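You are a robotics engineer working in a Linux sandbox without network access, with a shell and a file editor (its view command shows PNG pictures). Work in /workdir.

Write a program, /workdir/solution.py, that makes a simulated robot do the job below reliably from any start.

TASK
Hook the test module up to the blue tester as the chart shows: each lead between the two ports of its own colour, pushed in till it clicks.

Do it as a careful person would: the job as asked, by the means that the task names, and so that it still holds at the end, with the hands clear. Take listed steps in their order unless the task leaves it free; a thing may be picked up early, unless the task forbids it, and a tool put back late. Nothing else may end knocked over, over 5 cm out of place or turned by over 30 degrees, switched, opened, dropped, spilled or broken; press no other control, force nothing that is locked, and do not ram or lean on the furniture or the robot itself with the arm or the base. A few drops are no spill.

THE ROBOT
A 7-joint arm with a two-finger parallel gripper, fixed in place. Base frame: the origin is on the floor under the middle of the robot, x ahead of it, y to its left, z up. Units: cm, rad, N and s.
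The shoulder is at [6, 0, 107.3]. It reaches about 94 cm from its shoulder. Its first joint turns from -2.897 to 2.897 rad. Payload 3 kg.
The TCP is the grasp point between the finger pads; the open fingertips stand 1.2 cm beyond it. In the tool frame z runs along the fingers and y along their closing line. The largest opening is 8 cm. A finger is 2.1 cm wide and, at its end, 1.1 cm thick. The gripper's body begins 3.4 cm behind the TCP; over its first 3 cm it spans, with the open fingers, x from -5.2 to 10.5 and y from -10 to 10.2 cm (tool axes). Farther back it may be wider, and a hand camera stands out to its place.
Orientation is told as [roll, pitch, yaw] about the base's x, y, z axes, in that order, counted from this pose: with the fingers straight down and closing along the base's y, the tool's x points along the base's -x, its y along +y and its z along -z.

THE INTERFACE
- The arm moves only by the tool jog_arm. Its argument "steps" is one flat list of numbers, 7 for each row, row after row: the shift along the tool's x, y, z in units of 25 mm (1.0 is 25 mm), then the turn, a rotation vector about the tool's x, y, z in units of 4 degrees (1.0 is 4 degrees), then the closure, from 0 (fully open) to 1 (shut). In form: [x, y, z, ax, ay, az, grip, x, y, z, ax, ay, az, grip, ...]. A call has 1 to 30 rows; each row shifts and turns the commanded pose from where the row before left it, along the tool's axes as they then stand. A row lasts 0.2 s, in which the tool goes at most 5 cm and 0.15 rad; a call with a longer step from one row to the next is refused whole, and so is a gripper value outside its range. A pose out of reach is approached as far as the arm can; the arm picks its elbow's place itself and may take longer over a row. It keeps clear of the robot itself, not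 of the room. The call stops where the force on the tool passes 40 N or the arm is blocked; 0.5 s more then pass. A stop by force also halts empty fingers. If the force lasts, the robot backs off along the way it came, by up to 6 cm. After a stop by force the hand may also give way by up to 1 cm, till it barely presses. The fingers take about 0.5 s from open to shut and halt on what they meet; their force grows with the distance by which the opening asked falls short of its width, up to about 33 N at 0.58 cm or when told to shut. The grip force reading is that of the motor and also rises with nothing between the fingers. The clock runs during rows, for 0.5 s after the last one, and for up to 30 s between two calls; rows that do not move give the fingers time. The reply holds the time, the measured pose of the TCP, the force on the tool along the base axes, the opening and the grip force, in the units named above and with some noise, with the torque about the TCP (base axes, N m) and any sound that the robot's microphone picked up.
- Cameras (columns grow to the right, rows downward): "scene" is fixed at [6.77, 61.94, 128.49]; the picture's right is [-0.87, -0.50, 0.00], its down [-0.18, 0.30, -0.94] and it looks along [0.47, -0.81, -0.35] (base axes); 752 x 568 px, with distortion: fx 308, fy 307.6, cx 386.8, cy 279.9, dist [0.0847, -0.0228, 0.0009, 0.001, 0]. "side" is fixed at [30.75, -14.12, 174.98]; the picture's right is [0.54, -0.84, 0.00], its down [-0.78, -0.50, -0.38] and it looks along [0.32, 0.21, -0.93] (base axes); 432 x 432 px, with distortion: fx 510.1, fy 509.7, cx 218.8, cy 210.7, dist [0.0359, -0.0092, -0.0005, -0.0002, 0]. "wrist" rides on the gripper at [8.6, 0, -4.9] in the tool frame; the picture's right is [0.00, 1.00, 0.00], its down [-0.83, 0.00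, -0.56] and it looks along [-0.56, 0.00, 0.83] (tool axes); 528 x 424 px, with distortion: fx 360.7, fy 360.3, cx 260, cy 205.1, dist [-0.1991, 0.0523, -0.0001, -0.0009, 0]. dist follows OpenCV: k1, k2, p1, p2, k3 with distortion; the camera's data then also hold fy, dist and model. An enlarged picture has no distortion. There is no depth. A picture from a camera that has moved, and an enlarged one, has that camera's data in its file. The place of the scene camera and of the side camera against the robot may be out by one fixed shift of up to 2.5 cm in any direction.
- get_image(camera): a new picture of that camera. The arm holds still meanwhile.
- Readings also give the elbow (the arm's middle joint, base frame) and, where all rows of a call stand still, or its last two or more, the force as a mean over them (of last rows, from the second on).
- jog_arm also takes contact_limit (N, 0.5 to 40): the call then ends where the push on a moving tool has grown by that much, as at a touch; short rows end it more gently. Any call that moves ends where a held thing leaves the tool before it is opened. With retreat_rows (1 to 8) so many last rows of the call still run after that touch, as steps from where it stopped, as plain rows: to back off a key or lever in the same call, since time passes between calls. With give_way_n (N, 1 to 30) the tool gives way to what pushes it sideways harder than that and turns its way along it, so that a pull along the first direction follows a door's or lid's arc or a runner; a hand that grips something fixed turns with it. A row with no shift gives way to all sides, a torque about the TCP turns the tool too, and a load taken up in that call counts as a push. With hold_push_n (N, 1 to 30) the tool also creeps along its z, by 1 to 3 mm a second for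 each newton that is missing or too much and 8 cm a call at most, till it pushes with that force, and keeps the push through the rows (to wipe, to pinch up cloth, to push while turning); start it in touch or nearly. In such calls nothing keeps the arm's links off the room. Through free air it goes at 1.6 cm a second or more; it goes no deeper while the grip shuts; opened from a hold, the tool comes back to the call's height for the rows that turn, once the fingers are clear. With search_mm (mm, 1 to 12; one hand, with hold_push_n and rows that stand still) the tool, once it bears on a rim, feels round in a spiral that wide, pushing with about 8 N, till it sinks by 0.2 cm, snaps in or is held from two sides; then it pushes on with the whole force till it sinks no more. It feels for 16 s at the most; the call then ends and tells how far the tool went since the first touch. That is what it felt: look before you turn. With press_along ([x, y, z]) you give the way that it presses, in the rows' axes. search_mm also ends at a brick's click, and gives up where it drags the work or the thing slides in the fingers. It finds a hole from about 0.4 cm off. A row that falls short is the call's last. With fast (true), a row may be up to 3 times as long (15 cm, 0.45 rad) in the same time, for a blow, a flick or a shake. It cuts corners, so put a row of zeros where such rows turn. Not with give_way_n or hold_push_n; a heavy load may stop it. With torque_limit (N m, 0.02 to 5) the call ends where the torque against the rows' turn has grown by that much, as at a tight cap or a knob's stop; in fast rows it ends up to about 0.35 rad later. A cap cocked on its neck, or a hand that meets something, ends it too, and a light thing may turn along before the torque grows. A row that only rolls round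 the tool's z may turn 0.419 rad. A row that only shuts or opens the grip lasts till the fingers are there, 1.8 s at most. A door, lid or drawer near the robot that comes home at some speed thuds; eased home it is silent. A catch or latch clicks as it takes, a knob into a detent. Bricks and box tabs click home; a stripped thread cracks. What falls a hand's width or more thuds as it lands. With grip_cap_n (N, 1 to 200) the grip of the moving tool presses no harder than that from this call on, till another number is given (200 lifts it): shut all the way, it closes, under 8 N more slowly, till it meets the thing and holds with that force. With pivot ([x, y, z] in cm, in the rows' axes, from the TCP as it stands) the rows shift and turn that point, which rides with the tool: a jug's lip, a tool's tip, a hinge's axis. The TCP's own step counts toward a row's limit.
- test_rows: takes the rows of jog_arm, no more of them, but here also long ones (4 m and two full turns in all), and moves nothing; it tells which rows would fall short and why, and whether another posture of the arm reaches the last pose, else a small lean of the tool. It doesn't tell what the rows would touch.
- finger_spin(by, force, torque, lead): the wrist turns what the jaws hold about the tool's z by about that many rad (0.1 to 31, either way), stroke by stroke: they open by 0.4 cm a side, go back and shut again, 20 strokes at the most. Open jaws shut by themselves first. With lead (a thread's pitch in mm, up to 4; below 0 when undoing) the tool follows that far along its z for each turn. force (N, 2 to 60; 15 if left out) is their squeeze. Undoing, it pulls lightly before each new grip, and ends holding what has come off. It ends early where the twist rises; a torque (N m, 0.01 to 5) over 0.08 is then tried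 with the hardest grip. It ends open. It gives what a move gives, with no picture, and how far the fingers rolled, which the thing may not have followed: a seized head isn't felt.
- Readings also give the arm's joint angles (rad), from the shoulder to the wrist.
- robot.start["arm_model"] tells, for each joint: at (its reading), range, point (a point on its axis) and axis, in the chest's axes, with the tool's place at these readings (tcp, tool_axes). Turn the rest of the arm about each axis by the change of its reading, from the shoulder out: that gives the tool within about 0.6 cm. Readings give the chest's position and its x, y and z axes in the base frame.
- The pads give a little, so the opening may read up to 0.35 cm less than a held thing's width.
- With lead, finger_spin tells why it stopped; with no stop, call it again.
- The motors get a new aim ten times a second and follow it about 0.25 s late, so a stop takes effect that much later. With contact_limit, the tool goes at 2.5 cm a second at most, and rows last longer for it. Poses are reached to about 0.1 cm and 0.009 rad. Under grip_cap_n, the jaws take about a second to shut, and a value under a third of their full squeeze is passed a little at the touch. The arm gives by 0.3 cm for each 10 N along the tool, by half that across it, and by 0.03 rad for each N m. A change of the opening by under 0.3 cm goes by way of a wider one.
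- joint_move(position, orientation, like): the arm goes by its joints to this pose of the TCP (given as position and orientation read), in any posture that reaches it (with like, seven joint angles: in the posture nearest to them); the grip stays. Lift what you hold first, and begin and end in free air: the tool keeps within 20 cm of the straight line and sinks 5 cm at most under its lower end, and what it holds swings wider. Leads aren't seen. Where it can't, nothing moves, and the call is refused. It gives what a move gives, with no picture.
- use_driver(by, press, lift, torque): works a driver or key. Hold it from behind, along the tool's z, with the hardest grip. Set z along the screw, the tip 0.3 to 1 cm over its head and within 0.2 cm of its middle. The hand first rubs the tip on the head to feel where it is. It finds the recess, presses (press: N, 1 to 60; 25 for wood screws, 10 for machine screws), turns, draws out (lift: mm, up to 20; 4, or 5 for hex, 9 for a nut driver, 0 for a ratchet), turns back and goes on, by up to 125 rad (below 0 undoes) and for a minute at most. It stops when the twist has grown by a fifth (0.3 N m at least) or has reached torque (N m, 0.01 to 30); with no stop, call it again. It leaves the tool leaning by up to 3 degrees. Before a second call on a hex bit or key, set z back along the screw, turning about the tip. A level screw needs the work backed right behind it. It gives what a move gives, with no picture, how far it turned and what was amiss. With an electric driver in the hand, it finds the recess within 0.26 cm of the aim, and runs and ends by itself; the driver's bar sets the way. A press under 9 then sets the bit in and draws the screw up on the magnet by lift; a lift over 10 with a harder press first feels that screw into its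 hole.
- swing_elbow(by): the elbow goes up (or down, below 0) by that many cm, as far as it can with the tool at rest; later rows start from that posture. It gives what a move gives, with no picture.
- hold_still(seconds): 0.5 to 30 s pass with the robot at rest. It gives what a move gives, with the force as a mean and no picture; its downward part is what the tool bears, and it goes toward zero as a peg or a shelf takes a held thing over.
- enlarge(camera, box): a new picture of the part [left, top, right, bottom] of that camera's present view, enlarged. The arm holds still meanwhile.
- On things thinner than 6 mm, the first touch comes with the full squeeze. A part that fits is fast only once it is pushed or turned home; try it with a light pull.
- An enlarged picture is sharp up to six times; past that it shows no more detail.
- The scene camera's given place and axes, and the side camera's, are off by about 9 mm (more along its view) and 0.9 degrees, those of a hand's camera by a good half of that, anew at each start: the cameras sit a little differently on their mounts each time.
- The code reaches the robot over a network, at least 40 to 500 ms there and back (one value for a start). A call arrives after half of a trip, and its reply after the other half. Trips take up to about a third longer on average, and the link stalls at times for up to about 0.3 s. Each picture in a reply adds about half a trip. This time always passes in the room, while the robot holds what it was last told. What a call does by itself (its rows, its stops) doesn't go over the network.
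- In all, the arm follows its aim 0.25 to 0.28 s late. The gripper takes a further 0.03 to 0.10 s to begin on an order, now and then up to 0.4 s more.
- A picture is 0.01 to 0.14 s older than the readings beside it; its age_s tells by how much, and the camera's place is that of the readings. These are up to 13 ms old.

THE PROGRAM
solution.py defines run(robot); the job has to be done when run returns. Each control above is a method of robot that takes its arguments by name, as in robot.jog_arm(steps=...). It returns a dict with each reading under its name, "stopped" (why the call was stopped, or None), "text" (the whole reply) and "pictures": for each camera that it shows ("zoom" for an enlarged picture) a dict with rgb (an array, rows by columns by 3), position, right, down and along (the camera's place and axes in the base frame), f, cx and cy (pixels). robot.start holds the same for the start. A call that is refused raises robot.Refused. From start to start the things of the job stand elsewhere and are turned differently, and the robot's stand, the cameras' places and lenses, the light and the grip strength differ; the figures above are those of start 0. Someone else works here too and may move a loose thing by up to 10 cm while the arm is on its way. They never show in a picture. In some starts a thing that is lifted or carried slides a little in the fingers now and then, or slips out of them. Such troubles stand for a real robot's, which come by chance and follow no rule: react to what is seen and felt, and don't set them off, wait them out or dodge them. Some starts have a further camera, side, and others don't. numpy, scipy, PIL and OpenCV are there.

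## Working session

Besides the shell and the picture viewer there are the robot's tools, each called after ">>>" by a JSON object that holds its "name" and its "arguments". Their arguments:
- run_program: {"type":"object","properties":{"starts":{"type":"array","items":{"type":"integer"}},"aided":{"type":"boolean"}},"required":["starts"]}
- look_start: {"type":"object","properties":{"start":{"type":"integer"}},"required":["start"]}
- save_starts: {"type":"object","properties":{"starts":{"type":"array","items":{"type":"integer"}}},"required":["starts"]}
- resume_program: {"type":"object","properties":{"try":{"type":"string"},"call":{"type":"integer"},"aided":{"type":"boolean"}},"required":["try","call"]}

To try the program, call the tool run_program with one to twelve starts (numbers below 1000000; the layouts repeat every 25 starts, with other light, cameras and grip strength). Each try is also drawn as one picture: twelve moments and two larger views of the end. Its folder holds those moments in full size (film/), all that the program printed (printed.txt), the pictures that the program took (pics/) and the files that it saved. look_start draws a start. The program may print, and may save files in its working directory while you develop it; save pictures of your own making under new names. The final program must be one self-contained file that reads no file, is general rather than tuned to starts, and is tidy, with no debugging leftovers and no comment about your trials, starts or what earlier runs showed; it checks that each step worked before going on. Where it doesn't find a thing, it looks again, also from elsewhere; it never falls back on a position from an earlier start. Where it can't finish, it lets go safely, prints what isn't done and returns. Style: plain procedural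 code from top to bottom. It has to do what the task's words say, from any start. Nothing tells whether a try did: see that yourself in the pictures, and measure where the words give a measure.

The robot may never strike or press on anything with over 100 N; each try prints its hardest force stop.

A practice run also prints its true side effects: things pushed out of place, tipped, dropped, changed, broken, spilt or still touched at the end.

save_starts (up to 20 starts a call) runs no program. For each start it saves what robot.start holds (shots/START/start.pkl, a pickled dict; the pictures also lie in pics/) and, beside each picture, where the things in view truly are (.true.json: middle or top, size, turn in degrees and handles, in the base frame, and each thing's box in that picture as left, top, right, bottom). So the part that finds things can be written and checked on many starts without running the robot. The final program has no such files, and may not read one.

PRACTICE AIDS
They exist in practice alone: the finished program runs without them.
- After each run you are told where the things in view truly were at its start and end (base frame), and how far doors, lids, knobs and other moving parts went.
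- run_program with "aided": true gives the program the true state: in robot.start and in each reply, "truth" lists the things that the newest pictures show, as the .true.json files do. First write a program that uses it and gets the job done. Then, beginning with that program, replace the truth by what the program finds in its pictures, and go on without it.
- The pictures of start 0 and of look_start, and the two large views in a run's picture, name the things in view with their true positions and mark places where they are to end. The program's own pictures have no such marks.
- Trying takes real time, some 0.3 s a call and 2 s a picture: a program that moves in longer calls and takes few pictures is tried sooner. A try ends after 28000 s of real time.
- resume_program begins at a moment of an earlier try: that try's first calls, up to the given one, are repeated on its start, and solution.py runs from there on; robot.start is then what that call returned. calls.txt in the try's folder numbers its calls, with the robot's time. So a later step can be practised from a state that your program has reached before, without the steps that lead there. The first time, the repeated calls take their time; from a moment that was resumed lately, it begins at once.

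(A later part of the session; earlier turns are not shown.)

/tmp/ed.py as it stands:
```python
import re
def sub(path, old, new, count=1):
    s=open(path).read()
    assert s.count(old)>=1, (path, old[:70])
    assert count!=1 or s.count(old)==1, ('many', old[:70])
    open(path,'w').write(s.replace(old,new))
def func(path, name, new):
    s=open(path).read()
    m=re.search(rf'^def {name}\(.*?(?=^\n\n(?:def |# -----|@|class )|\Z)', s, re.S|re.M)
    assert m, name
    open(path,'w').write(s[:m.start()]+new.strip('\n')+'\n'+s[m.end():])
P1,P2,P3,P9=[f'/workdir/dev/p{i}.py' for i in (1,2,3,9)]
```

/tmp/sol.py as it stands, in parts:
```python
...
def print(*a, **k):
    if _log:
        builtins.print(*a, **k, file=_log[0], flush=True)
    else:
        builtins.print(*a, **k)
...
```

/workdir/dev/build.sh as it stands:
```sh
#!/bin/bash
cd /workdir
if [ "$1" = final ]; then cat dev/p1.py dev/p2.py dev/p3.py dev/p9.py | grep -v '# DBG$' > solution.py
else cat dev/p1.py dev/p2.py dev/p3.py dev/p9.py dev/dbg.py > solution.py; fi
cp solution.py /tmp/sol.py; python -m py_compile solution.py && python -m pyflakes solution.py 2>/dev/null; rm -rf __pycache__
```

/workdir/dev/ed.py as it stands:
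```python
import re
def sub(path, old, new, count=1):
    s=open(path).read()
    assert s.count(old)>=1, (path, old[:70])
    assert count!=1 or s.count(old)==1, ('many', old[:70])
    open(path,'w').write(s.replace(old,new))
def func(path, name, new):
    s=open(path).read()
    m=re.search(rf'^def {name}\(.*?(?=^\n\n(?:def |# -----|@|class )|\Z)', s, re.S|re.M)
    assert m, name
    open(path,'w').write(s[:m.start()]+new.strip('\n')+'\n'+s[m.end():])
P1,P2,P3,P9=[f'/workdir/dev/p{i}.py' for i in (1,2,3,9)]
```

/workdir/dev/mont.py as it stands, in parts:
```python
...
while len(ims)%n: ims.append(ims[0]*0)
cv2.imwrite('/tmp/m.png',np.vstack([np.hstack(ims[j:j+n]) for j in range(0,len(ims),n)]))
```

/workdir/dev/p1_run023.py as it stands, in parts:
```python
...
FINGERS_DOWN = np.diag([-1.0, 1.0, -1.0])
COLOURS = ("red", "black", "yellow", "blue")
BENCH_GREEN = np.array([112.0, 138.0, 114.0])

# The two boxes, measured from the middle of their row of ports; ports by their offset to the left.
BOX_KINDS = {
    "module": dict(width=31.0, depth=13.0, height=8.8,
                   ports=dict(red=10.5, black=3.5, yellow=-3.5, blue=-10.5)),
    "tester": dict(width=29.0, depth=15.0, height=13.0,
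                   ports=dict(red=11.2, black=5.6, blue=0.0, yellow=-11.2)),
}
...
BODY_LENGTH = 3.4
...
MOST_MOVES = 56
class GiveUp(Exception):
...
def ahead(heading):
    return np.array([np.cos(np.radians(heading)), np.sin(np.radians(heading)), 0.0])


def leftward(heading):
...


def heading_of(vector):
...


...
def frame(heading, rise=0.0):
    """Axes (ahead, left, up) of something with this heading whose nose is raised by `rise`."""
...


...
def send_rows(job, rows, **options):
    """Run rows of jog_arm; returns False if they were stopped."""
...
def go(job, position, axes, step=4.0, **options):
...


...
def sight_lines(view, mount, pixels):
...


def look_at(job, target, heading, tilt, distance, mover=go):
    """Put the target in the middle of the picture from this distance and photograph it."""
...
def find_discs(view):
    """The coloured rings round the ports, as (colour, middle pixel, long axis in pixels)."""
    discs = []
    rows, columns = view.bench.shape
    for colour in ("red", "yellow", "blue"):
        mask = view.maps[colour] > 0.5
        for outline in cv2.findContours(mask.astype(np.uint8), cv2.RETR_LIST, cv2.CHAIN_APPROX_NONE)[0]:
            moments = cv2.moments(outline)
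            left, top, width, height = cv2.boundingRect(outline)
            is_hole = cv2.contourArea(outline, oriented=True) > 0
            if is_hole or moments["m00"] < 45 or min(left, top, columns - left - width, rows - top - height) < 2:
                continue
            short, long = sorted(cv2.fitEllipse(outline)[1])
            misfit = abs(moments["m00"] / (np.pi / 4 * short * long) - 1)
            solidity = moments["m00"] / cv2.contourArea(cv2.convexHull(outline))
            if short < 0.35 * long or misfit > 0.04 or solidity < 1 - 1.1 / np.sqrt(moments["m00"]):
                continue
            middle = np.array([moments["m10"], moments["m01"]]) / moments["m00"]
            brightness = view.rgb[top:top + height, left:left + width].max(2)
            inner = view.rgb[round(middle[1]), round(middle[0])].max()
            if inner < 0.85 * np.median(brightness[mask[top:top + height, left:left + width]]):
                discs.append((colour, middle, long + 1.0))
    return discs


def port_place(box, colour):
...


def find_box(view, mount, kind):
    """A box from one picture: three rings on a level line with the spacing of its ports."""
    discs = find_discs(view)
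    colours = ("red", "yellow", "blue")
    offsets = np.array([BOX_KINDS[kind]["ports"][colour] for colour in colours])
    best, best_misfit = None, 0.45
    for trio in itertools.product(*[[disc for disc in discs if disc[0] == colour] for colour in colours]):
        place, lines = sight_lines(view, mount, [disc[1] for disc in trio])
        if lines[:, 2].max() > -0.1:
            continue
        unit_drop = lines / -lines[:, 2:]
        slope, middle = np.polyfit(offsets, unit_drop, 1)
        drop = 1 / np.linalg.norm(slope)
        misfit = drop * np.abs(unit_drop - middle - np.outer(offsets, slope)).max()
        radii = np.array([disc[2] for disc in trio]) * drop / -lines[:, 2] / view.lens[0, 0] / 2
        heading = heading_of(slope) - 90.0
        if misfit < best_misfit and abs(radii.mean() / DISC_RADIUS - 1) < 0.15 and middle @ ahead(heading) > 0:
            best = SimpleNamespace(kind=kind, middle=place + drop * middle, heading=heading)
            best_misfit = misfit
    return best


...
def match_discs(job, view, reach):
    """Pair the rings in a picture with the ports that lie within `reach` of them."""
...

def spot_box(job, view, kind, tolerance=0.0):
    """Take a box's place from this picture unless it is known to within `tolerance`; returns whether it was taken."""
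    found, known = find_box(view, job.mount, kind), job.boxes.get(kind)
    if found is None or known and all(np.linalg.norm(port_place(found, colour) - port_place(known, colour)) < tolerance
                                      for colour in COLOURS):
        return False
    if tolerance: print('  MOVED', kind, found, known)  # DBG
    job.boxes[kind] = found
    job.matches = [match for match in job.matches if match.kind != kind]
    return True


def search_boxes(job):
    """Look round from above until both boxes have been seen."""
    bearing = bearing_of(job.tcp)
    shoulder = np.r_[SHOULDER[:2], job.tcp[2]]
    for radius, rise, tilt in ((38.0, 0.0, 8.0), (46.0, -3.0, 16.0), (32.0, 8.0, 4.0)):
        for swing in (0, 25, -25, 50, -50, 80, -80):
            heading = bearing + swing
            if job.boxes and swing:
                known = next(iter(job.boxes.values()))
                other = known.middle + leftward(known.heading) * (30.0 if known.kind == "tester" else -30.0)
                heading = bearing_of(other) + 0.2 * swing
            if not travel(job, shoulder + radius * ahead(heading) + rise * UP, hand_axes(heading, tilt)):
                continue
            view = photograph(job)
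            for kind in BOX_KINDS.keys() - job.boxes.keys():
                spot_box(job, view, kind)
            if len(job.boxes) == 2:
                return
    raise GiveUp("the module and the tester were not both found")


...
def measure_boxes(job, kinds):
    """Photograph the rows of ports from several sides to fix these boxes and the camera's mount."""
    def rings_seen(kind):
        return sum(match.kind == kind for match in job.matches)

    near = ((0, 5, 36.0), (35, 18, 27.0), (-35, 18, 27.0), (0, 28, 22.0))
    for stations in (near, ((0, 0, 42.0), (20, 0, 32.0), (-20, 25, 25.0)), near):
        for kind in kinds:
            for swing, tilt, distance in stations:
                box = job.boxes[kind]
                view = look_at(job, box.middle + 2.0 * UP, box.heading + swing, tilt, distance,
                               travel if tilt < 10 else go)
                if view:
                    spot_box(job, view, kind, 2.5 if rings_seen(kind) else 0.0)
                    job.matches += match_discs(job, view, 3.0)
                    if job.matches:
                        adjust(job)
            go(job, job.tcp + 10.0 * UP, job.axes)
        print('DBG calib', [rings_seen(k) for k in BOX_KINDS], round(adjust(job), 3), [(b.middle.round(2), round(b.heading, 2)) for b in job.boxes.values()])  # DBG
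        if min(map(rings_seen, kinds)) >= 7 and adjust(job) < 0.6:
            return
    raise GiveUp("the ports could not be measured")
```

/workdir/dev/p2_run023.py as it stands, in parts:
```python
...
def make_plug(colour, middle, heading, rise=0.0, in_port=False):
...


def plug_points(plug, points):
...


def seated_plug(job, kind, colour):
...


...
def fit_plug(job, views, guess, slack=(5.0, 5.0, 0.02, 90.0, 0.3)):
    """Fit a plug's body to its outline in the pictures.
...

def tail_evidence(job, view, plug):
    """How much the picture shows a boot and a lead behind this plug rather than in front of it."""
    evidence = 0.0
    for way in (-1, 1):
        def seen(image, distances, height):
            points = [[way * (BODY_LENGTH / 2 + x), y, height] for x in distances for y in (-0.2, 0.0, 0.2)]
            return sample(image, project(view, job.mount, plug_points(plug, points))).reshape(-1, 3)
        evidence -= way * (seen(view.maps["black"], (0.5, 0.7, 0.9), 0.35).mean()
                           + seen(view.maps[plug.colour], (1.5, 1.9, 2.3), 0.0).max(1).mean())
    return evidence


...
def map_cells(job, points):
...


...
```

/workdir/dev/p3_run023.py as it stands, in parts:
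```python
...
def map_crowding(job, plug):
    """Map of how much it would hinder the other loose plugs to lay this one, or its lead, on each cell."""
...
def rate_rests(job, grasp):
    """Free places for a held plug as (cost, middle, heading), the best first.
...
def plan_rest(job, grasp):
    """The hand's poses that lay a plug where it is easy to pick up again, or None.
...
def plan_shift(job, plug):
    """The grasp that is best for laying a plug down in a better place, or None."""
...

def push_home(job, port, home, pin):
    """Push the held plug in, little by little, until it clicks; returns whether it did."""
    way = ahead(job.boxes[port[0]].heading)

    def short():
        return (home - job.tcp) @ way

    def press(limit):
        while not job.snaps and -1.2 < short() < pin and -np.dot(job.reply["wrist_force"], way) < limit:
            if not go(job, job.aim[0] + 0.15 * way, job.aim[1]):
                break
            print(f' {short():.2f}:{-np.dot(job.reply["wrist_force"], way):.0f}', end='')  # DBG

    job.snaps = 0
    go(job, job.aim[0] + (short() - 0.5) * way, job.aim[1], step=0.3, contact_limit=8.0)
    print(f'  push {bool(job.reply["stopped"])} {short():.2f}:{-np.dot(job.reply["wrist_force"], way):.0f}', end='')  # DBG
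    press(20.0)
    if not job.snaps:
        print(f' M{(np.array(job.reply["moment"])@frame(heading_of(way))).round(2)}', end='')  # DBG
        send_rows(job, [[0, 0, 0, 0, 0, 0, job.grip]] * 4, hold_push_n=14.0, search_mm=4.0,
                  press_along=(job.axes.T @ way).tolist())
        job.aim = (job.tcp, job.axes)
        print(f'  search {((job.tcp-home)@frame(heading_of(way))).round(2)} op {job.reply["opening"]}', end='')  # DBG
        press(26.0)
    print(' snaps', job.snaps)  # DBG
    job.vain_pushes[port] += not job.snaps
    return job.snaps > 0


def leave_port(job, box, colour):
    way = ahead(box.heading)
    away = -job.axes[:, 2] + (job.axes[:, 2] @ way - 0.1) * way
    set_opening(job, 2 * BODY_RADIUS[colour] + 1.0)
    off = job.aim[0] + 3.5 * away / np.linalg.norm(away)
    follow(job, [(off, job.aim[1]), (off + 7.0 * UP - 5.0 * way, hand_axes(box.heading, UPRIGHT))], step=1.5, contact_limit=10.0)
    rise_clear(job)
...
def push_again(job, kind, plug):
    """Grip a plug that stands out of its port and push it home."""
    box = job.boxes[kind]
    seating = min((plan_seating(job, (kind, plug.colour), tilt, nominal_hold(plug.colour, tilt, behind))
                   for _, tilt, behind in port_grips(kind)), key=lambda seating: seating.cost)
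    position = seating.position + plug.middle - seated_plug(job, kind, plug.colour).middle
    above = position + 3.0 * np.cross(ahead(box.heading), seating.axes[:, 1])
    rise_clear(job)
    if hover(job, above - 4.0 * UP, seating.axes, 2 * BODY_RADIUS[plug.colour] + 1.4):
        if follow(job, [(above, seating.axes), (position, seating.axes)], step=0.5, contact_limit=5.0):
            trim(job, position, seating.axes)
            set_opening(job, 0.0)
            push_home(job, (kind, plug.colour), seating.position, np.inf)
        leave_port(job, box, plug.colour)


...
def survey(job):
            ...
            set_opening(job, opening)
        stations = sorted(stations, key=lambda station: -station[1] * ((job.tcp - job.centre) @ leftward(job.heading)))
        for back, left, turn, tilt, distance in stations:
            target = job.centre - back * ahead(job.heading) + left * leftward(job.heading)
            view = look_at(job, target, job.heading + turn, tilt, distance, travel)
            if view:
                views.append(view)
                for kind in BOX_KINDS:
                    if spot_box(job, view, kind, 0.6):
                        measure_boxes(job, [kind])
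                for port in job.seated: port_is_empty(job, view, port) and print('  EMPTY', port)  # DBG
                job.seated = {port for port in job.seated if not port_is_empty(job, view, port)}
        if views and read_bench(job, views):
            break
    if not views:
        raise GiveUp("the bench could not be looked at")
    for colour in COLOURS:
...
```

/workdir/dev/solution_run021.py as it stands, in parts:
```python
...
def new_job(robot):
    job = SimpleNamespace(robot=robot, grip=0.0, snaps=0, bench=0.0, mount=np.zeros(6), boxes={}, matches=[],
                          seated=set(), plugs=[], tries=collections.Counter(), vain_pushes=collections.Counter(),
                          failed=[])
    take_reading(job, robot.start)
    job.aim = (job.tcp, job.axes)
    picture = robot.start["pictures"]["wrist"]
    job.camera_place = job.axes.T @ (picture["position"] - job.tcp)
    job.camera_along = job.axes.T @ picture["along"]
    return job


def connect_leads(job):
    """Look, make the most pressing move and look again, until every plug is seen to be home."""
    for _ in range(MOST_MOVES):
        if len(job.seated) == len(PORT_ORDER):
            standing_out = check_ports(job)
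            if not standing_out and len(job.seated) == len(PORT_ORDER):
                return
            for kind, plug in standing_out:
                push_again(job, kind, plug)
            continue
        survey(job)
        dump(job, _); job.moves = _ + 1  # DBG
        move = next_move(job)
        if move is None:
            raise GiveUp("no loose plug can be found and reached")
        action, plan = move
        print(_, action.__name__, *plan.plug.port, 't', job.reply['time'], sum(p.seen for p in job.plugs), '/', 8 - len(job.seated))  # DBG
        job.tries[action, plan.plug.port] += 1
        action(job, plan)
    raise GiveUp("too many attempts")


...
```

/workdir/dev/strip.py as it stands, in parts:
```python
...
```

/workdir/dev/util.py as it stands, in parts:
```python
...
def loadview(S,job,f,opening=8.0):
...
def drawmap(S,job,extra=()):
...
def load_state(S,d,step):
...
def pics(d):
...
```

```bash
cd /workdir; cat > /tmp/pu.py <<'EOF'
import glob,re,collections,numpy as np,sys
R=collections.defaultdict(list); odd=[]
for f in sorted(sum((glob.glob(f'runs/{p}_start*/log.txt') for p in sys.argv[1:]),[])):
    t=open(f).read()
    for m in re.finditer(r'^(\d+) plug_in (\w+) (\w+) t.*?(?=^\d+ \w+ \w+ \w+ t |\Z)',t,re.S|re.M):
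        b=m.group(0); p=re.search(r'  push (\w+)(.*?)snaps (\d)',b,re.S)
        if not p: continue
        seq=[(float(a),float(c)) for a,c in re.findall(r'(-?\d+\.\d+):(-?\d+)',p.group(2))]
        key=(m.group(2),m.group(3)); R[key].append((seq[0][0],max(c for a,c in seq),seq[-1][0],int(p.group(3))))
        if seq[0][0]>0.8+0.2*(key[1] in('red','black')) or 'search' in b or seq[-1][0]<-0.4: odd.append(f[5:17]+' '+m.group(1)+' '+str(key)+re.sub(r'\s+',' ',p.group(0))[:230]+' || '+' '.join(re.findall(r'look (q.*)',b)[-1:]+re.findall(r'(grip .*)',b)[-1:]))
for k,v in sorted(R.items()):
    v=np.array(v); print(k,len(v),'peak',np.percentile(v[:,1],[10,50,90,100]),'end',np.percentile(v[:,2],[0,10,50,90]).round(2),'fail',(v[:,3]==0).sum())
print('\n'.join(odd))
EOF
python /tmp/pu.py 019 020 021 023
```

```text
('module', 'black') 48 peak [13. 15. 16. 17.] end [-0.12 -0.08  0.04  0.16] fail 0
('module', 'blue') 48 peak [ 5.9  9.  11.  21. ] end [-0.15 -0.02  0.16  0.85] fail 0
('module', 'red') 47 peak [13. 15. 16. 17.] end [-1.22 -0.11  0.01  0.11] fail 1
('module', 'yellow') 47 peak [ 8.   9.  10.4 11. ] end [-0.2  -0.04  0.1   0.27] fail 0
('tester', 'black') 47 peak [13.  14.  16.4 24. ] end [-0.24 -0.15 -0.06  0.15] fail 0
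('tester', 'blue') 46 peak [ 8.  9. 11. 22.] end [-0.11 -0.02  0.09  0.26] fail 0
('tester', 'red') 47 peak [13.  15.  16.4 23. ] end [-0.29 -0.11  0.03  0.2 ] fail 1
('tester', 'yellow') 44 peak [ 8.  9. 11. 12.] end [-0.08 -0.03  0.08  0.42] fail 0
019_start300 15 ('tester', 'black') push True 1.22:1 1.08:1 1.06:2 0.93:4 0.73:4 0.59:3 0.44:5 0.39:8 0.34:10 0.30:11 0.27:14 -0.08:12 snaps 1 || q0.95 d[ 0.09 -0.04  0.01] h1.0 r-2.7 grip 1.92 [ 0.01  0.03 -0.11] F[0.3, 0.0, -0.3] c0.5 body1 turn 0 tilt 30.0 op 3.8 cov False
019_start303 7 ('module', 'red') push True 1.28:1 1.14:1 1.01:3 0.91:5 0.69:4 0.58:4 0.48:7 0.37:8 0.35:11 0.31:13 0.04:12 -0.02:13 snaps 1 || q1.00 d[ 0.18 -0.04 -0.05] h0.7 r-1.1 grip 1.93 [-0.03  0.07 -0.01] F[0.0, 0.0, 0.5] c0.0 body1 turn 0 tilt 20.0 op 3.8 cov False
019_start303 14 ('tester', 'red') push True 1.35:0 1.32:2 1.17:2 1.07:3 1.01:6 0.80:4 0.68:4 0.65:7 0.55:11 0.48:13 0.43:15 0.38:17 0.07:14 snaps 1 || q1.00 d[0.01 0.02 0.02] h0.9 r-3.0 grip 1.92 [ 0.05  0.02 -0.03] F[0.2, 0.0, 0.5] c0.9 body1 turn 8 tilt 30.0 op 4.1 cov False
019_start303 15 ('tester', 'black') push True 1.31:1 1.28:2 1.07:1 1.04:3 0.95:5 0.75:4 0.52:4 0.46:8 0.44:9 0.38:11 0.33:14 0.28:15 -0.02:12 snaps 1 || q0.94 d[ 0.02 -0.03  0.02] h1.7 r-2.3 grip 1.94 [0.01 0.02 0.01] F[0.3, -0.2, 0.4] c1.0 body1 turn 0 tilt 30.0 op 3.8 cov False
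019_start306 4 ('module', 'blue') push True 0.89:-1 0.81:1 0.70:2 0.60:6 0.53:8 0.39:9 0.32:8 0.17:9 0.05:11 snaps 1 || q0.97 d[ 0.25 -0.05 -0.08] h-0.6 r-4.8 grip 1.53 [-0.08 -0.09  0.11] F[-1.1, -0.2, 4.7] c2.5 body1 turn 0 tilt 20.0 op 3.5 cov False
019_start306 8 ('tester', 'red') push True 1.33:0 1.12:2 0.97:2 0.91:2 0.90:3 0.76:5 0.59:4 0.42:5 0.30:7 0.29:9 0.23:12 0.20:13 0.03:11 -0.16:12 snaps 1 || q1.00 d[-0.04 -0.08 -0.01] h-0.6 r-0.4 grip 1.92 [-0.    0.   -0.06] F[0.4, -0.8, 0.1] c0.2 body1 turn 0 tilt 30.0 op 3.8 cov False
019_start306 11 ('module', 'yellow') push True 0.97:1 M[-0.01 -0.03 -0.01] search [-0.05 0.13 0.03] op 1.56 snaps 1 || q1.00 d[ 0.16 -0.11 -0.04] h0.3 r-3.7 grip 1.56 [-0.02 -0.06  0.07] F[0.5, -0.4, 0.4] c0.0 body1 turn 0 tilt 20.0 op 3.5 cov False
019_start306 23 ('module', 'red') push True 1.48:1 1.39:2 1.30:2 1.17:2 1.04:3 0.86:3 0.70:3 0.55:5 0.45:8 0.44:10 0.37:11 0.33:15 0.01:11 snaps 1 || q0.98 d[ 0.16 -0.04 -0.04] h0.4 r-0.9 grip 2.0 [ 0.05  0.03 -0.01] F[-0.2, -0.3, -0.1] c0.1 body1 turn 0 tilt 20.0 op 3.8 cov False
019_start307 10 ('tester', 'yellow') push True 0.83:0 0.83:4 0.80:8 0.72:11 0.46:6 snaps 1 || q1.00 d[-0.01 -0.   -0.05] h-0.4 r-1.9 grip 1.57 [-0.04 -0.03  0.  ] F[-0.2, -0.1, -0.1] c0.6 body1 turn -8 tilt 30.0 op 3.8 cov False
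019_start308 4 ('module', 'yellow') push True 0.87:-1 0.85:2 0.74:3 0.58:4 0.52:7 0.51:9 0.27:8 0.10:8 snaps 1 || q1.00 d[-0.04  0.1  -0.06] h0.2 r-1.9 grip 1.55 [ 0.03 -0.   -0.  ] F[-0.3, 0.5, 0.4] c0.0 body1 turn 0 tilt 20.0 op 3.5 cov False
019_start308 6 ('module', 'red') push True 1.47:0 1.39:3 1.28:5 1.05:2 0.96:5 0.79:3 0.62:4 0.50:7 0.45:8 0.38:11 0.34:13 0.12:12 -0.05:12 snaps 1 || q1.00 d[-0.03  0.05 -0.02] h1.4 r-0.2 grip 1.94 [ 0.04 -0.04  0.02] F[-0.6, 0.2, 0.2] c0.0 body1 turn 0 tilt 20.0 op 3.8 cov False
019_start308 12 ('tester', 'yellow') push True 0.97:1 M[ 0.03 0.04 -0.1 ] search [-0.13 -0.08 -0.01] op 1.55 snaps 1 || q1.00 d[ 0.01  0.06 -0.05] h0.4 r-2.4 grip 1.55 [ 0.07  0.01 -0.07] F[0.0, 0.0, -0.1] c0.0 body1 turn 0 tilt 30.0 op 3.5 cov False
019_start312 8 ('module', 'red') push True 1.39:1 1.38:6 1.37:11 1.37:14 1.33:14 1.17:14 0.95:15 0.87:16 0.43:2 0.28:4 0.08:3 -0.03:2 -0.11:5 -0.17:9 -0.27:13 -0.30:13 -0.51:15 -0.54:15 -0.71:14 -0.95:15 -1.05:15 snaps 1 || q1.00 d[ 0.11  0.05 -0.03] h0.5 r-1.2 grip 1.92 [-0.02  0.01 -0.05] F[0.6, -0.3, -0.1] c0.0 body1 turn 0 tilt 20.0 op 3.8 cov False
019_start314 15 ('module', 'black') push True 1.37:2 1.18:2 1.09:3 0.78:-2 0.72:3 0.67:4 0.54:6 0.47:9 0.37:11 0.32:15 0.08:12 -0.00:11 snaps 1 || q0.79 d[ 0.12  0.01 -0.01] h-1.3 r-1.9 grip 1.89 [ 0.04 -0.07 -0.05] F[0.0, -0.6, 0.4] c0.0 body1 turn 0 tilt 20.0 op 3.8 cov False
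019_start316 11 ('module', 'black') push True 1.76:1 M[ 0.02 -0.02 -0.01] search [-0.61 -0.05 -0.11] op 1.92 0.61:4 0.61:8 0.59:15 0.40:12 0.25:12 snaps 1 || q0.85 d[ 0.22  0.06 -0.03] h1.1 r-2.9 grip 1.93 [-0.    0.08 -0.  ] F[-0.8, -0.4, 0.2] c0.9 body1 turn 8 tilt 30.0 op 4.1 cov False
019_start316 16 ('tester', 'black') push False 0.68:4 0.62:7 0.58:11 0.48:13 0.40:16 0.37:18 0.32:20 M[-0. 0.23 0.06] search [-0.07 -0.06 0.3 ] op 1.94 0.07:5 0.07:9 0.05:15 0.01:16 snaps 1 || q0.98 d[ 0.04 -0.03  0.04] h-0.4 r-1.8 grip 1.94 [-0.02  0.1  -0.03] F[-0.9, -0.1, 1.1] c0.3 body1 turn 0 tilt 30.0 op 3.8 cov False
020_start411 6 ('module', 'black') push True 1.36:1 1.34:8 1.13:4 1.09:4 0.91:4 0.79:4 0.67:5 0.56:8 0.52:11 0.44:11 0.28:12 0.13:12 snaps 1 || q0.79 d[ 0.2   0.05 -0.08] h7.4 r-3.3 grip 1.91 [-0.06 -0.05  0.02] F[-1.3, -0.5, -0.8] c0.0 body1 turn 0 tilt 20.0 op 3.8 cov False
020_start411 7 ('module', 'red') push True 1.40:2 1.39:5 1.33:11 1.05:4 0.90:3 0.72:3 0.59:5 0.54:7 0.46:10 0.44:11 0.34:16 0.18:11 -0.01:12 snaps 1 || q1.00 d[ 0.08  0.06 -0.05] h0.3 r-1.0 grip 1.93 [0.07 0.06 0.04] F[0.2, -0.8, -0.5] c0.1 body1 turn 0 tilt 20.0 op 3.8 cov False
020_start418 5 ('tester', 'red') push True 1.53:1 M[ 0.02 -0.01 -0.01] search [-0.46 0.09 -0.18] op 1.88 0.46:4 0.46:10 0.43:12 0.35:15 0.30:17 0.09:14 0.02:17 snaps 1 || q1.00 d[ 0.02 -0.07 -0.02] h-0.1 r-1.3 grip 1.88 [-0.01 -0.02 -0.05] F[0.3, 0.5, 0.0] c0.1 body1 turn 0 tilt 30.0 op 3.8 cov False
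020_start418 6 ('tester', 'black') push True 1.46:2 1.46:4 1.46:7 1.45:14 1.44:18 0.93:4 0.71:5 0.59:3 0.57:8 0.49:10 0.38:14 0.33:16 0.09:14 -0.05:14 snaps 1 || q0.95 d[-0.02 -0.06  0.05] h0.2 r-2.2 grip 1.92 [0.05 0.03 0.02] F[-0.1, 0.5, -0.1] c0.1 body1 turn 0 tilt 30.0 op 3.8 cov False
020_start418 7 ('tester', 'blue') push True 0.86:1 0.85:4 0.83:7 0.81:11 0.76:14 0.42:9 0.21:7 0.04:8 snaps 1 || q1.00 d[ 0.24 -0.05 -0.1 ] h-1.6 r-2.3 grip 1.56 [-0.02 -0.04 -0.02] F[0.2, 0.1, -0.8] c0.0 body1 turn 0 tilt 30.0 op 3.5 cov False
020_start419 1 ('module', 'blue') push True 1.07:-1 M[ 0.02 -0.07 0.08] search [-0.1 0.05 0.06] op 1.56 snaps 1 || q1.00 d[ 0.28  0.   -0.11] h-0.1 r-3.3 grip 1.57 [0.08 0.05 0.11] F[-0.3, 0.0, 1.1] c0.4 body1 turn 0 tilt 20.0 op 3.5 cov False
020_start419 4 ('module', 'yellow') push True 0.99:-0 M[ 0. -0.08 -0.02] search [-0.15 0.02 0.02] op 1.55 snaps 1 || q1.00 d[ 0.09  0.01 -0.03] h0.3 r-2.3 grip 1.55 [-0.06  0.05  0.04] F[-0.9, 0.1, 0.8] c0.3 body1 turn 0 tilt 20.0 op 2.6 cov False
020_start421 11 ('tester', 'red') push False 0.70:7 0.44:5 0.35:7 0.35:10 0.29:13 0.21:15 0.16:18 0.12:19 0.08:21 M[0.02 0.29 0.01] search [-0.04 0.04 -0.19] op 1.91 0.04:13 0.04:15 -0.05:19 -0.13:17 -0.27:20 snaps 1 || q1.00 d[ 0.06 -0.07  0.03] h2.2 r-5.2 grip 1.91 [ 0.01 -0.   -0.05] F[0.9, 0.5, 2.0] c0.0 body1 turn 0 tilt 30.0 op 3.8 cov False
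021_start501 10 ('tester', 'blue') push True 0.88:-2 0.88:4 0.87:6 0.65:6 0.54:8 snaps 1 || q0.72 d[ 0.23  0.09 -0.12] h-0.4 r-3.8 grip 1.55 [-0.04  0.01  0.  ] F[-0.7, 0.4, -0.3] c1.8 body1 turn 16 tilt 30.0 op 3.3 cov False
021_start506 5 ('module', 'blue') push True 1.06:1 M[ 0.03 -0.08 -0.02] search [-0.34 0.02 0.19] op 1.53 0.33:7 0.33:11 0.20:13 snaps 1 || q0.94 d[ 0.19  0.09 -0.07] h-0.2 r-5.3 grip 1.53 [ 0.07  0.08 -0.01] F[-0.5, 0.4, 0.1] c0.0 body1 turn 0 tilt 20.0 op 3.5 cov False
021_start509 10 ('tester', 'yellow') push True 0.86:-1 0.87:1 0.85:7 0.85:10 0.62:8 0.46:8 snaps 1 || q1.00 d[-0.06 -0.03 -0.06] h2.2 r-0.9 grip 1.53 [ 0.02 -0.08 -0.04] F[-0.3, -0.6, -0.7] c1.2 body1 turn 16 tilt 30.0 op 4.2 cov False
021_start510 17 ('tester', 'blue') push True 1.12:1 M[ 0.01 0.02 -0.01] search [-0.3 0. -0. ] op 1.57 snaps 1 || q1.00 d[ 0.16 -0.01 -0.09] h-0.6 r-3.4 grip 1.57 [ 0.06 -0.04  0.  ] F[0.3, 0.2, 0.0] c0.1 body1 turn 0 tilt 30.0 op 3.5 cov False
021_start516 8 ('module', 'black') push True 1.57:2 M[-0.01 -0.02 0.02] search [-0.39 -0.07 0.38] op 1.89 0.39:7 0.39:11 0.35:15 0.26:17 0.04:13 -0.03:15 snaps 1 || q0.74 d[ 0.01 -0.02 -0.01] h4.6 r-1.8 grip 2.0 [ 0.02 -0.11  0.51] F[0.6, -0.3, 8.6] c1.2 body1 turn 0 tilt 20.0 op 3.8 cov False
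021_start516 10 ('tester', 'red') push True 1.32:2 1.31:7 1.31:10 1.31:13 1.29:20 M[-0.04 -0.03 -0.03] search [-0.14 0.05 -0.3 ] op 1.94 0.14:5 0.14:11 0.14:10 0.09:15 0.05:16 0.01:21 -0.25:21 -0.29:23 STOP {} stopped in row 1: the force on the tool passed its li || q1.00 d[ 0.48 -0.05  0.18] h-2.6 r4.0 grip 1.95 [-0.   -0.02  0.  ] F[-0.1, -0.4, 0.8] c0.1 body1 turn 0 tilt 30.0 op 3.8 cov False
021_start516 38 ('tester', 'black') push True 1.29:1 1.30:3 1.14:2 0.88:3 0.80:4 0.60:3 0.35:3 0.33:5 0.24:9 0.19:10 0.13:13 -0.12:13 -0.24:13 snaps 1 || q0.97 d[0.21 0.03 0.02] h1.1 r-2.9 grip 1.91 [ 0.02 -0.02 -0.02] F[-1.0, 0.1, 0.7] c1.1 body1 turn 0 tilt 30.0 op 3.8 cov False
023_start600 4 ('module', 'blue') push True 1.03:0 M[0.23 0.11 0.14] search [-0.07 -0.06 0.03] op 1.55 snaps 1 || q1.00 d[ 0.19  0.05 -0.1 ] h3.1 r-3.1 grip 1.55 [-0.02  0.   -0.02] F[0.0, 0.2, -0.5] c0.0 body1 turn 0 tilt 20.0 op 3.5 cov False
023_start600 7 ('module', 'red') push True 1.28:-0 1.16:1 1.12:2 0.99:3 0.84:4 0.68:4 0.55:3 0.50:7 0.46:10 0.38:12 0.31:15 0.07:12 -0.08:11 snaps 1 || q1.00 d[ 0.11  0.1  -0.04] h0.0 r-0.6 grip 1.95 [-0.06 -0.04 -0.02] F[-1.0, -0.1, 0.6] c0.0 body1 turn 0 tilt 20.0 op 3.8 cov False
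023_start602 8 ('module', 'yellow') push True 0.97:0 M[ 0.04 -0.03 0.04] search [-0.02 0.03 0.04] op 1.47 snaps 1 || q1.00 d[ 0.1  -0.06 -0.04] h0.2 r-2.1 grip 1.47 [-0.06  0.08  0.05] F[-0.2, 1.3, -0.9] c0.0 body1 turn 0 tilt 20.0 op 3.5 cov False
023_start605 5 ('module', 'blue') push True 0.95:0 M[0. 0. 0.] search [-0.04 0.03 0.09] op 1.53 snaps 1 || q1.00 d[ 0.24  0.09 -0.12] h-2.4 r-3.2 grip 1.54 [ 0.01 -0.01  0.01] F[0.5, 0.1, 0.5] c0.0 body1 turn 0 tilt 20.0 op 3.5 cov False
023_start610 7 ('module', 'blue') push True 0.88:2 0.85:6 0.84:9 0.83:13 0.82:17 0.80:21 M[-0.02 0.23 -0.09] search [-0.07 -0.18 0.25] op 1.53 snaps 1 || q1.00 d[ 0.15  0.02 -0.06] h-1.0 r-1.7 grip 1.53 [-0.02 -0.08  0.08] F[-0.6, -0.3, -0.3] c0.0 body1 turn 0 tilt 20.0 op 3.5 cov False
023_start610 20 ('module', 'red') push True 1.50:1 1.49:7 1.48:11 1.48:15 1.40:15 1.16:15 1.15:16 0.93:14 0.92:15 0.73:14 0.24:3 0.06:5 -0.08:5 -0.21:5 -0.31:6 -0.32:10 -0.38:13 -0.48:16 -0.71:15 -0.80:15 -0.91:15 -1.04:15 -1.22:17 M[0.06 0.25 0. ] search [1.24 0 || q1.00 d[ 0.19 -0.02 -0.07] h1.5 r-0.8 grip 1.89 [-0.04  0.04  0.03] F[0.0, -0.3, 0.0] c0.0 body1 turn 0 tilt 20.0 op 3.8 cov False
023_start612 6 ('module', 'red') push True 1.29:-0 1.21:0 1.03:4 0.87:3 0.75:3 0.66:4 0.54:6 0.52:7 0.43:8 0.36:12 0.31:15 0.05:12 snaps 1 || q1.00 d[ 0.07  0.08 -0.04] h1.9 r-0.5 grip 1.91 [ 0.    0.04 -0.  ] F[0.2, 1.1, 0.3] c0.0 body1 turn 0 tilt 20.0 op 3.8 cov False
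023_start612 8 ('tester', 'black') push True 1.33:0 1.18:1 1.03:2 0.96:3 0.90:5 0.67:4 0.52:4 0.44:7 0.40:9 0.32:12 0.26:14 0.05:12 -0.16:12 snaps 1 || q0.89 d[0.24 0.07 0.  ] h1.3 r-3.4 grip 1.91 [-0.01 -0.06  0.  ] F[-0.3, -0.9, -0.1] c0.0 body1 turn 0 tilt 30.0 op 3.8 cov False
023_start613 8 ('module', 'blue') push True 1.06:-0 M[-0.03 -0.07 -0.04] search [-0.16 0.02 0.1 ] op 1.56 snaps 1 || q1.00 d[ 0.29  0.03 -0.09] h0.7 r-4.8 grip 1.56 [-0.07  0.02  0.01] F[0.0, -0.1, -0.4] c0.0 body1 turn 0 tilt 20.0 op 3.5 cov False
023_start615 11 ('tester', 'red') push True 1.04:-1 1.04:6 1.04:6 1.00:9 0.92:12 0.86:15 0.54:12 snaps 1 || q0.85 d[ 0.03  0.06 -0.01] h-1.2 r-1.1 grip 2.01 [-0.03  0.06  0.02] F[-0.6, 0.1, -0.8] c2.5 body1 turn 16 tilt 30.0 op 4.5 cov False
023_start616 6 ('module', 'blue') push True 0.96:1 M[ 0.05 -0.02 0.11] search [-0.18 0.07 0. ] op 1.54 snaps 1 || q0.93 d[ 0.29  0.08 -0.07] h0.1 r-4.6 grip 1.55 [ 0.06 -0.04 -0.  ] F[0.2, -0.3, 0.4] c0.5 body1 turn 0 tilt 30.0 op 2.6 cov False
023_start616 19 ('tester', 'yellow') push True 0.98:0 M[ 0.05 -0.01 0.04] search [-0. 0.03 0.01] op 1.54 snaps 1 || q1.00 d[ 0.03  0.01 -0.05] h0.5 r-2.1 grip 1.54 [-0.12  0.04 -0.06] F[0.9, 0.1, -0.2] c0.0 body1 turn 0 tilt 30.0 op 3.5 cov False
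```

```bash
cd /workdir; cat > /tmp/e6.py <<'EOF'
import sys; sys.path.insert(0,'/tmp')
from ed import *
sub(P1,'''COLOURS = ("red", "black", "yellow", "blue")
''','''COLOURS = ("red", "black", "yellow", "blue")
BRIGHT_COLOURS = ("red", "yellow", "blue")
''')
sub(P1,'''    for colour in ("red", "yellow", "blue"):
        mask''','''    for colour in BRIGHT_COLOURS:
        mask''')
sub(P1,'''    colours = ("red", "yellow", "blue")
    offsets = np.array([BOX_KINDS[kind]["ports"][colour] for colour in colours])
''','''    offsets = np.array([BOX_KINDS[kind]["ports"][colour] for colour in BRIGHT_COLOURS])
''')
sub(P1,"if disc[0] == colour] for colour in colours]):","if disc[0] == colour] for colour in BRIGHT_COLOURS]):")
sub(P1,'''    if tolerance: print('  MOVED', kind, found, known)  # DBG
    job.boxes[kind] = found
    job.matches = [match for match in job.matches if match.kind != kind]
    return True
''','''    if tolerance: print('  MOVED', kind, found, known)  # DBG
    job.boxes[kind] = found
    job.matches = [match for match in job.matches if match.kind != kind]
    return True
''')
sub(P1,'''def spot_box(job, view, kind, tolerance=0.0):
    """Take a box's place from this picture unless it is known to within `tolerance`; returns whether it was taken."""
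    found, known = find_box(view, job.mount, kind), job.boxes.get(kind)
''','''def update_box(job, found, tolerance=0.0):
    """Take a box's place as found unless it is known to within `tolerance`; returns whether it was taken."""
    known = found and job.boxes.get(found.kind)
''')
sub(P1,'''    if tolerance: print('  MOVED', kind, found, known)  # DBG
    job.boxes[kind] = found
    job.matches = [match for match in job.matches if match.kind != kind]
''','''    if tolerance: print('  MOVED', found, known)  # DBG
    job.boxes[found.kind] = found
    job.matches = [match for match in job.matches if match.kind != found.kind]
''')
sub(P1,"                spot_box(job, view, kind)\n","                update_box(job, find_box(view, job.mount, kind))\n")
sub(P1,"spot_box(job, view, kind, 2.5 if rings_seen(kind) else 0.0)","update_box(job, find_box(view, job.mount, kind), 2.5 if rings_seen(kind) else 0.0)")
sub(P3,"if spot_box(job, view, kind, 0.6):","if update_box(job, find_box(view, job.mount, kind), 0.6):")
sub(P2,'''def tail_evidence(job, view, plug):''','''def locate_port(job, view, kind, colour):
    """Where a picture shows a port of a box that has slid a little, by the plug in it or else by its ring; or None."""
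    box = job.boxes[kind]
    if (kind, colour) in job.seated:
        home = seated_plug(job, kind, colour)
        guesses = [make_plug(colour, plug_points(home, [x, 0.0, 0.0]), box.heading, in_port=True) for x in (0.0, 0.7, 1.4)]
        plug = max((fit_plug(job, [view], guess, (1.0, 1.0, 0.02, 5.0, 0.5)) for guess in guesses), key=lambda fit: fit.quality)
        return plug.middle + BODY_LENGTH / 2 * ahead(box.heading) if plug.quality > 0.7 else None
    for match in match_discs(job, view, 3.0):
        if (match.kind, match.colour) == (kind, colour):
            place, (line,) = sight_lines(view, job.mount, [match.middle])
            return place + line * (box.middle[2] - place[2]) / line[2]
    return None


def find_box_again(job, kind):
    """Measure a box anew that may have slid under a push."""
    box = job.boxes[kind]
    offsets = [BOX_KINDS[kind]["ports"][colour] for colour in BRIGHT_COLOURS]
    for left, tilt in ((0, -10), (5, -4), (-5, -4), (0, -16), (0, 4)):
        view = look_at(job, box.middle + left * leftward(box.heading), box.heading, tilt, 32.0, travel)
        places = [view and locate_port(job, view, kind, colour) for colour in BRIGHT_COLOURS]
        print('  again', [p if p is None else ((p - port_place(box, c)) @ frame(box.heading)).round(2) for p, c in zip(places, BRIGHT_COLOURS)])  # DBG
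        if all(place is not None for place in places):
            slope, middle = np.polyfit(offsets, places, 1)
            if np.abs(places - middle - np.outer(offsets, slope)).max() < 0.3:
                update_box(job, SimpleNamespace(kind=kind, middle=middle, heading=heading_of(slope) - 90.0), 0.3)
                return


def tail_evidence(job, view, plug):''')
func(P3,'push_home','''
def push_home(job, port, home, pin):
    """Push the held plug in, little by little, until it clicks; returns whether it did.

    While the pin may still stand on the rim the push is kept light, as a hard one would slide the box.
    """
    way = ahead(job.boxes[port[0]].heading)

    def short():
        return (home - job.tcp) @ way

    def press(limit):
        while not job.snaps and -1.2 < short() < pin:
            push = -np.dot(job.reply["wrist_force"], way)
            if push > (limit if short() < 0.75 * pin else 5.0) or not go(job, job.aim[0] + 0.15 * way, job.aim[1]):
                break
            print(f' {short():.2f}:{-np.dot(job.reply["wrist_force"], way):.0f}', end='')  # DBG

    job.snaps = 0
    go(job, job.aim[0] + (short() - 0.5) * way, job.aim[1], step=0.3, contact_limit=8.0)
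    print(f'  push {bool(job.reply["stopped"])} {short():.2f}:{-np.dot(job.reply["wrist_force"], way):.0f}', end='')  # DBG
    press(20.0)
    if not job.snaps and short() > -0.6:
        print(f' M{(np.array(job.reply["moment"])@frame(heading_of(way))).round(2)}', end='')  # DBG
        send_rows(job, [[0, 0, 0, 0, 0, 0, job.grip]] * 4, hold_push_n=12.0, search_mm=4.0,
                  press_along=(job.axes.T @ way).tolist())
        job.aim = (job.tcp, job.axes)
        print(f'  search {((job.tcp-home)@frame(heading_of(way))).round(2)} op {job.reply["opening"]}', end='')  # DBG
        press(26.0)
    print(' snaps', job.snaps)  # DBG
    job.vain_pushes[port] += not job.snaps
    if not job.snaps or short() < -0.35:
        job.nudged.add(port[0])
    return job.snaps > 0
''')
sub(P3,'''            push_home(job, (kind, plug.colour), seating.position, np.inf)''','''            push_home(job, (kind, plug.colour), seating.position, 9.0)''')
sub(P9,"                          failed=[])","                          failed=[], nudged=set())")
sub(P9,'''    for _ in range(MOST_MOVES):
''','''    for _ in range(MOST_MOVES):
        while job.nudged:
            find_box_again(job, job.nudged.pop())
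''')
EOF
python /tmp/e6.py; dev/build.sh; cat > /tmp/bx.py <<'EOF'
import sys,time,glob; sys.path.insert(0,'dev'); sys.path.insert(0,'/tmp')
from util import *; import sol as S; from sol import *
d='runs/023_start610'; job=load_state(S,d,20)
for t,f in pics(d):
    if 950<float(t)<1150:
        v=loadview(S,job,f)
        if v.tcp[2]<job.bench+20: continue
        box=job.boxes['module']; places=[locate_port(job,v,'module',c) for c in BRIGHT_COLOURS]
        print(t,[p if p is None else ((p - port_place(box, c)) @ frame(box.heading)).round(2) for p, c in zip(places, BRIGHT_COLOURS)],end=' ')
        if all(p is not None for p in places):
            offsets = [BOX_KINDS['module']["ports"][colour] for colour in BRIGHT_COLOURS]
            slope, middle = np.polyfit(offsets, places, 1); print(np.abs(places - middle - np.outer(offsets, slope)).max().round(2), (middle+6.5*ahead(heading_of(slope)-90)).round(2), round(heading_of(slope)-180,1),end='')
        print()
EOF
python /tmp/bx.py
```

```text
965.4 [array([-0.01, -0.  ,  0.  ]), array([-0.08,  0.02,  0.  ]), array([0.16, 0.02, 0.  ])] 0.08 [29.29 73.48 78.79] -41.5
969.4 [None, array([-0.05,  0.01,  0.  ]), array([0.2 , 0.11, 0.  ])] 
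1069.1 [array([1.58, 0.46, 0.  ]), array([0.42, 0.69, 0.  ]), array([ 0.13,  0.69, -0.  ])] 0.12 [29.74 74.1  78.79] -46.0
1073.8 [None, None, array([0.2 , 0.82, 0.  ])] 
1079.8 [array([1.56, 0.51, 0.  ]), array([0.45, 0.7 , 0.  ]), array([0.15, 0.77, 0.  ])] 0.08 [29.69 74.15 78.79] -45.8
1084.3 [None, None, None] 
1090.7 [None, None, None] 
1095.0 [array([1.63, 0.49, 0.  ]), array([0.45, 0.68, 0.  ]), array([0.21, 0.77, 0.  ])] 0.11 [29.74 74.17 78.79] -45.9
1119.1 [None, None, array([0.18, 0.81, 0.  ])] 
1122.9 [array([1.58, 0.46, 0.  ]), array([0.45, 0.7 , 0.  ]), array([ 0.14,  0.71, -0.  ])] 0.1 [29.73 74.12 78.79] -45.9
1128.4 [array([1.56, 0.47, 0.  ]), array([0.45, 0.69, 0.  ]), array([0.15, 0.75, 0.  ])] 0.09 [29.71 74.13 78.79] -45.8
1133.3 [None, None, None] 
1140.5 [None, None, None] 
1144.8 [array([1.59, 0.49, 0.  ]), array([0.45, 0.7 , 0.  ]), array([0.17, 0.78, 0.  ])] 0.09 [29.71 74.15 78.79] -45.9
```

```bash
cd /workdir; cat > /tmp/rr.py <<'EOF'
import sys,time; sys.path.insert(0,'dev'); sys.path.insert(0,'/tmp')
from util import *; import sol as S; from sol import *
ims=[]
for a in sys.argv[1:]:
    d,step,who=a.split(':'); job=load_state(S,'runs/'+d.replace('-','_start'),int(step)); im=S.drawmap(job); H,W=job.map['red'].shape
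    px=lambda p:(lambda a:(int(W-1-a[0]-60),int(H-1-a[1]-30)))(map_cells(job,p))
    p=[p for p in job.plugs if p.port[0][0]+p.colour[:3]==who][0]
    g=plan_shift(job,p); allr=rate_rests(job,g); print(a,g.grip,round(g.cost,1), 'best unconstrained',round(allr[0][0],1))
    cr=map_crowding(job,p)[::-1,::-1][30:400,60:820]; im=np.clip(im+cr[...,None]*np.array([60,0,60]),0,255).astype(np.uint8)
    orig=S.rate_rests; shown=[]
    for k in range(7):
        S.rate_rests=lambda job,g:[r for r in allr if all(np.linalg.norm(r[1]-s.middle)>5 or abs(r[2]-s.heading)>50 for s in shown)]
        r=S.plan_rest(job,g)
        if not r: break
        shown.append(r); cv2.arrowedLine(im,px(r.middle-2.8*ahead(r.heading)),px(r.middle+2.8*ahead(r.heading)),(255,0,255),2,tipLength=.3); cv2.putText(im,f'{r.cost:.1f}',px(r.middle),0,.5,(255,255,255),1)
    S.rate_rests=orig
    im=im[30:300,110:750].copy(); cv2.putText(im,a,(3,16),0,.55,(255,255,255),1); ims.append(im)
while len(ims)%3: ims.append(ims[0]*0)
cv2.imwrite('/tmp/m.png',np.vstack([np.hstack(ims[j:j+3]) for j in range(0,len(ims),3)]))
EOF
python /tmp/rr.py 023-609:8:tyel 023-609:9:tyel 023-610:18:tred 021-512:7:tbla 021-516:13:tbla 021-516:11:tyel
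```

```text
023-609:8:tyel namespace(part='body', cost=np.float32(0.885), turn=30, tilt=17.0, behind=0.0, square=False) 3.0 best unconstrained 0.2
023-609:9:tyel namespace(part='body', cost=np.float32(0.2175), turn=15, tilt=4.0, behind=0.0, square=False) 4.3 best unconstrained 0.9
023-610:18:tred namespace(part='body', cost=np.float32(0.06), turn=0, tilt=4.0, behind=0.0, square=False) 0.4 best unconstrained 0.7
021-512:7:tbla namespace(part='body', cost=np.float32(0.06), turn=0, tilt=4.0, behind=0.0, square=False) 1.0 best unconstrained 0.8
021-516:13:tbla namespace(part='body', cost=np.float32(0.06), turn=0, tilt=4.0, behind=0.0, square=False) 1.3 best unconstrained 0.4
021-516:11:tyel namespace(part='body', cost=np.float32(0.06), turn=0, tilt=4.0, behind=0.0, square=False) 0.7 best unconstrained 1.0
```

View /tmp/m.png

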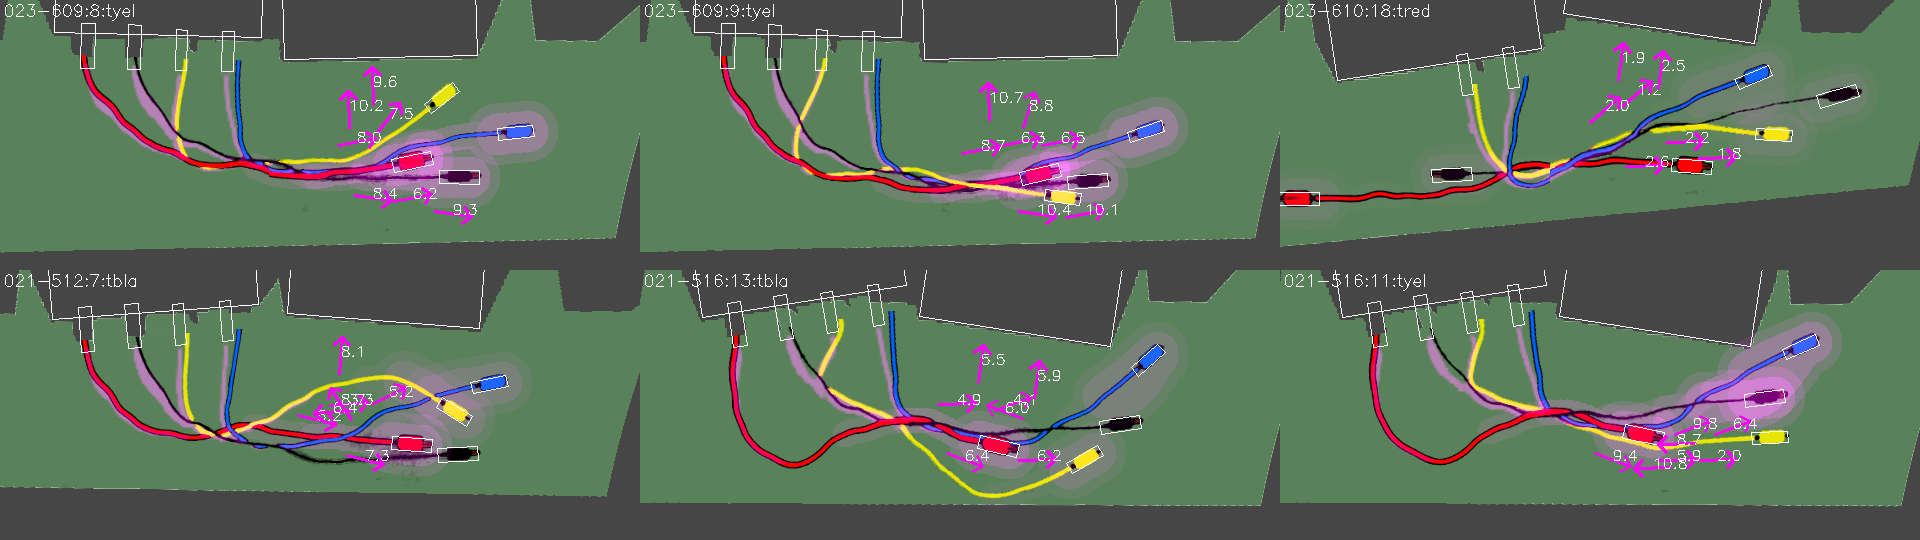

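```bash
cd /workdir; python dev/strip.py 605 613 616; cp /tmp/m.png /tmp/m1.png; python dev/strip.py 601 602 615
```

```text
(no output)
```

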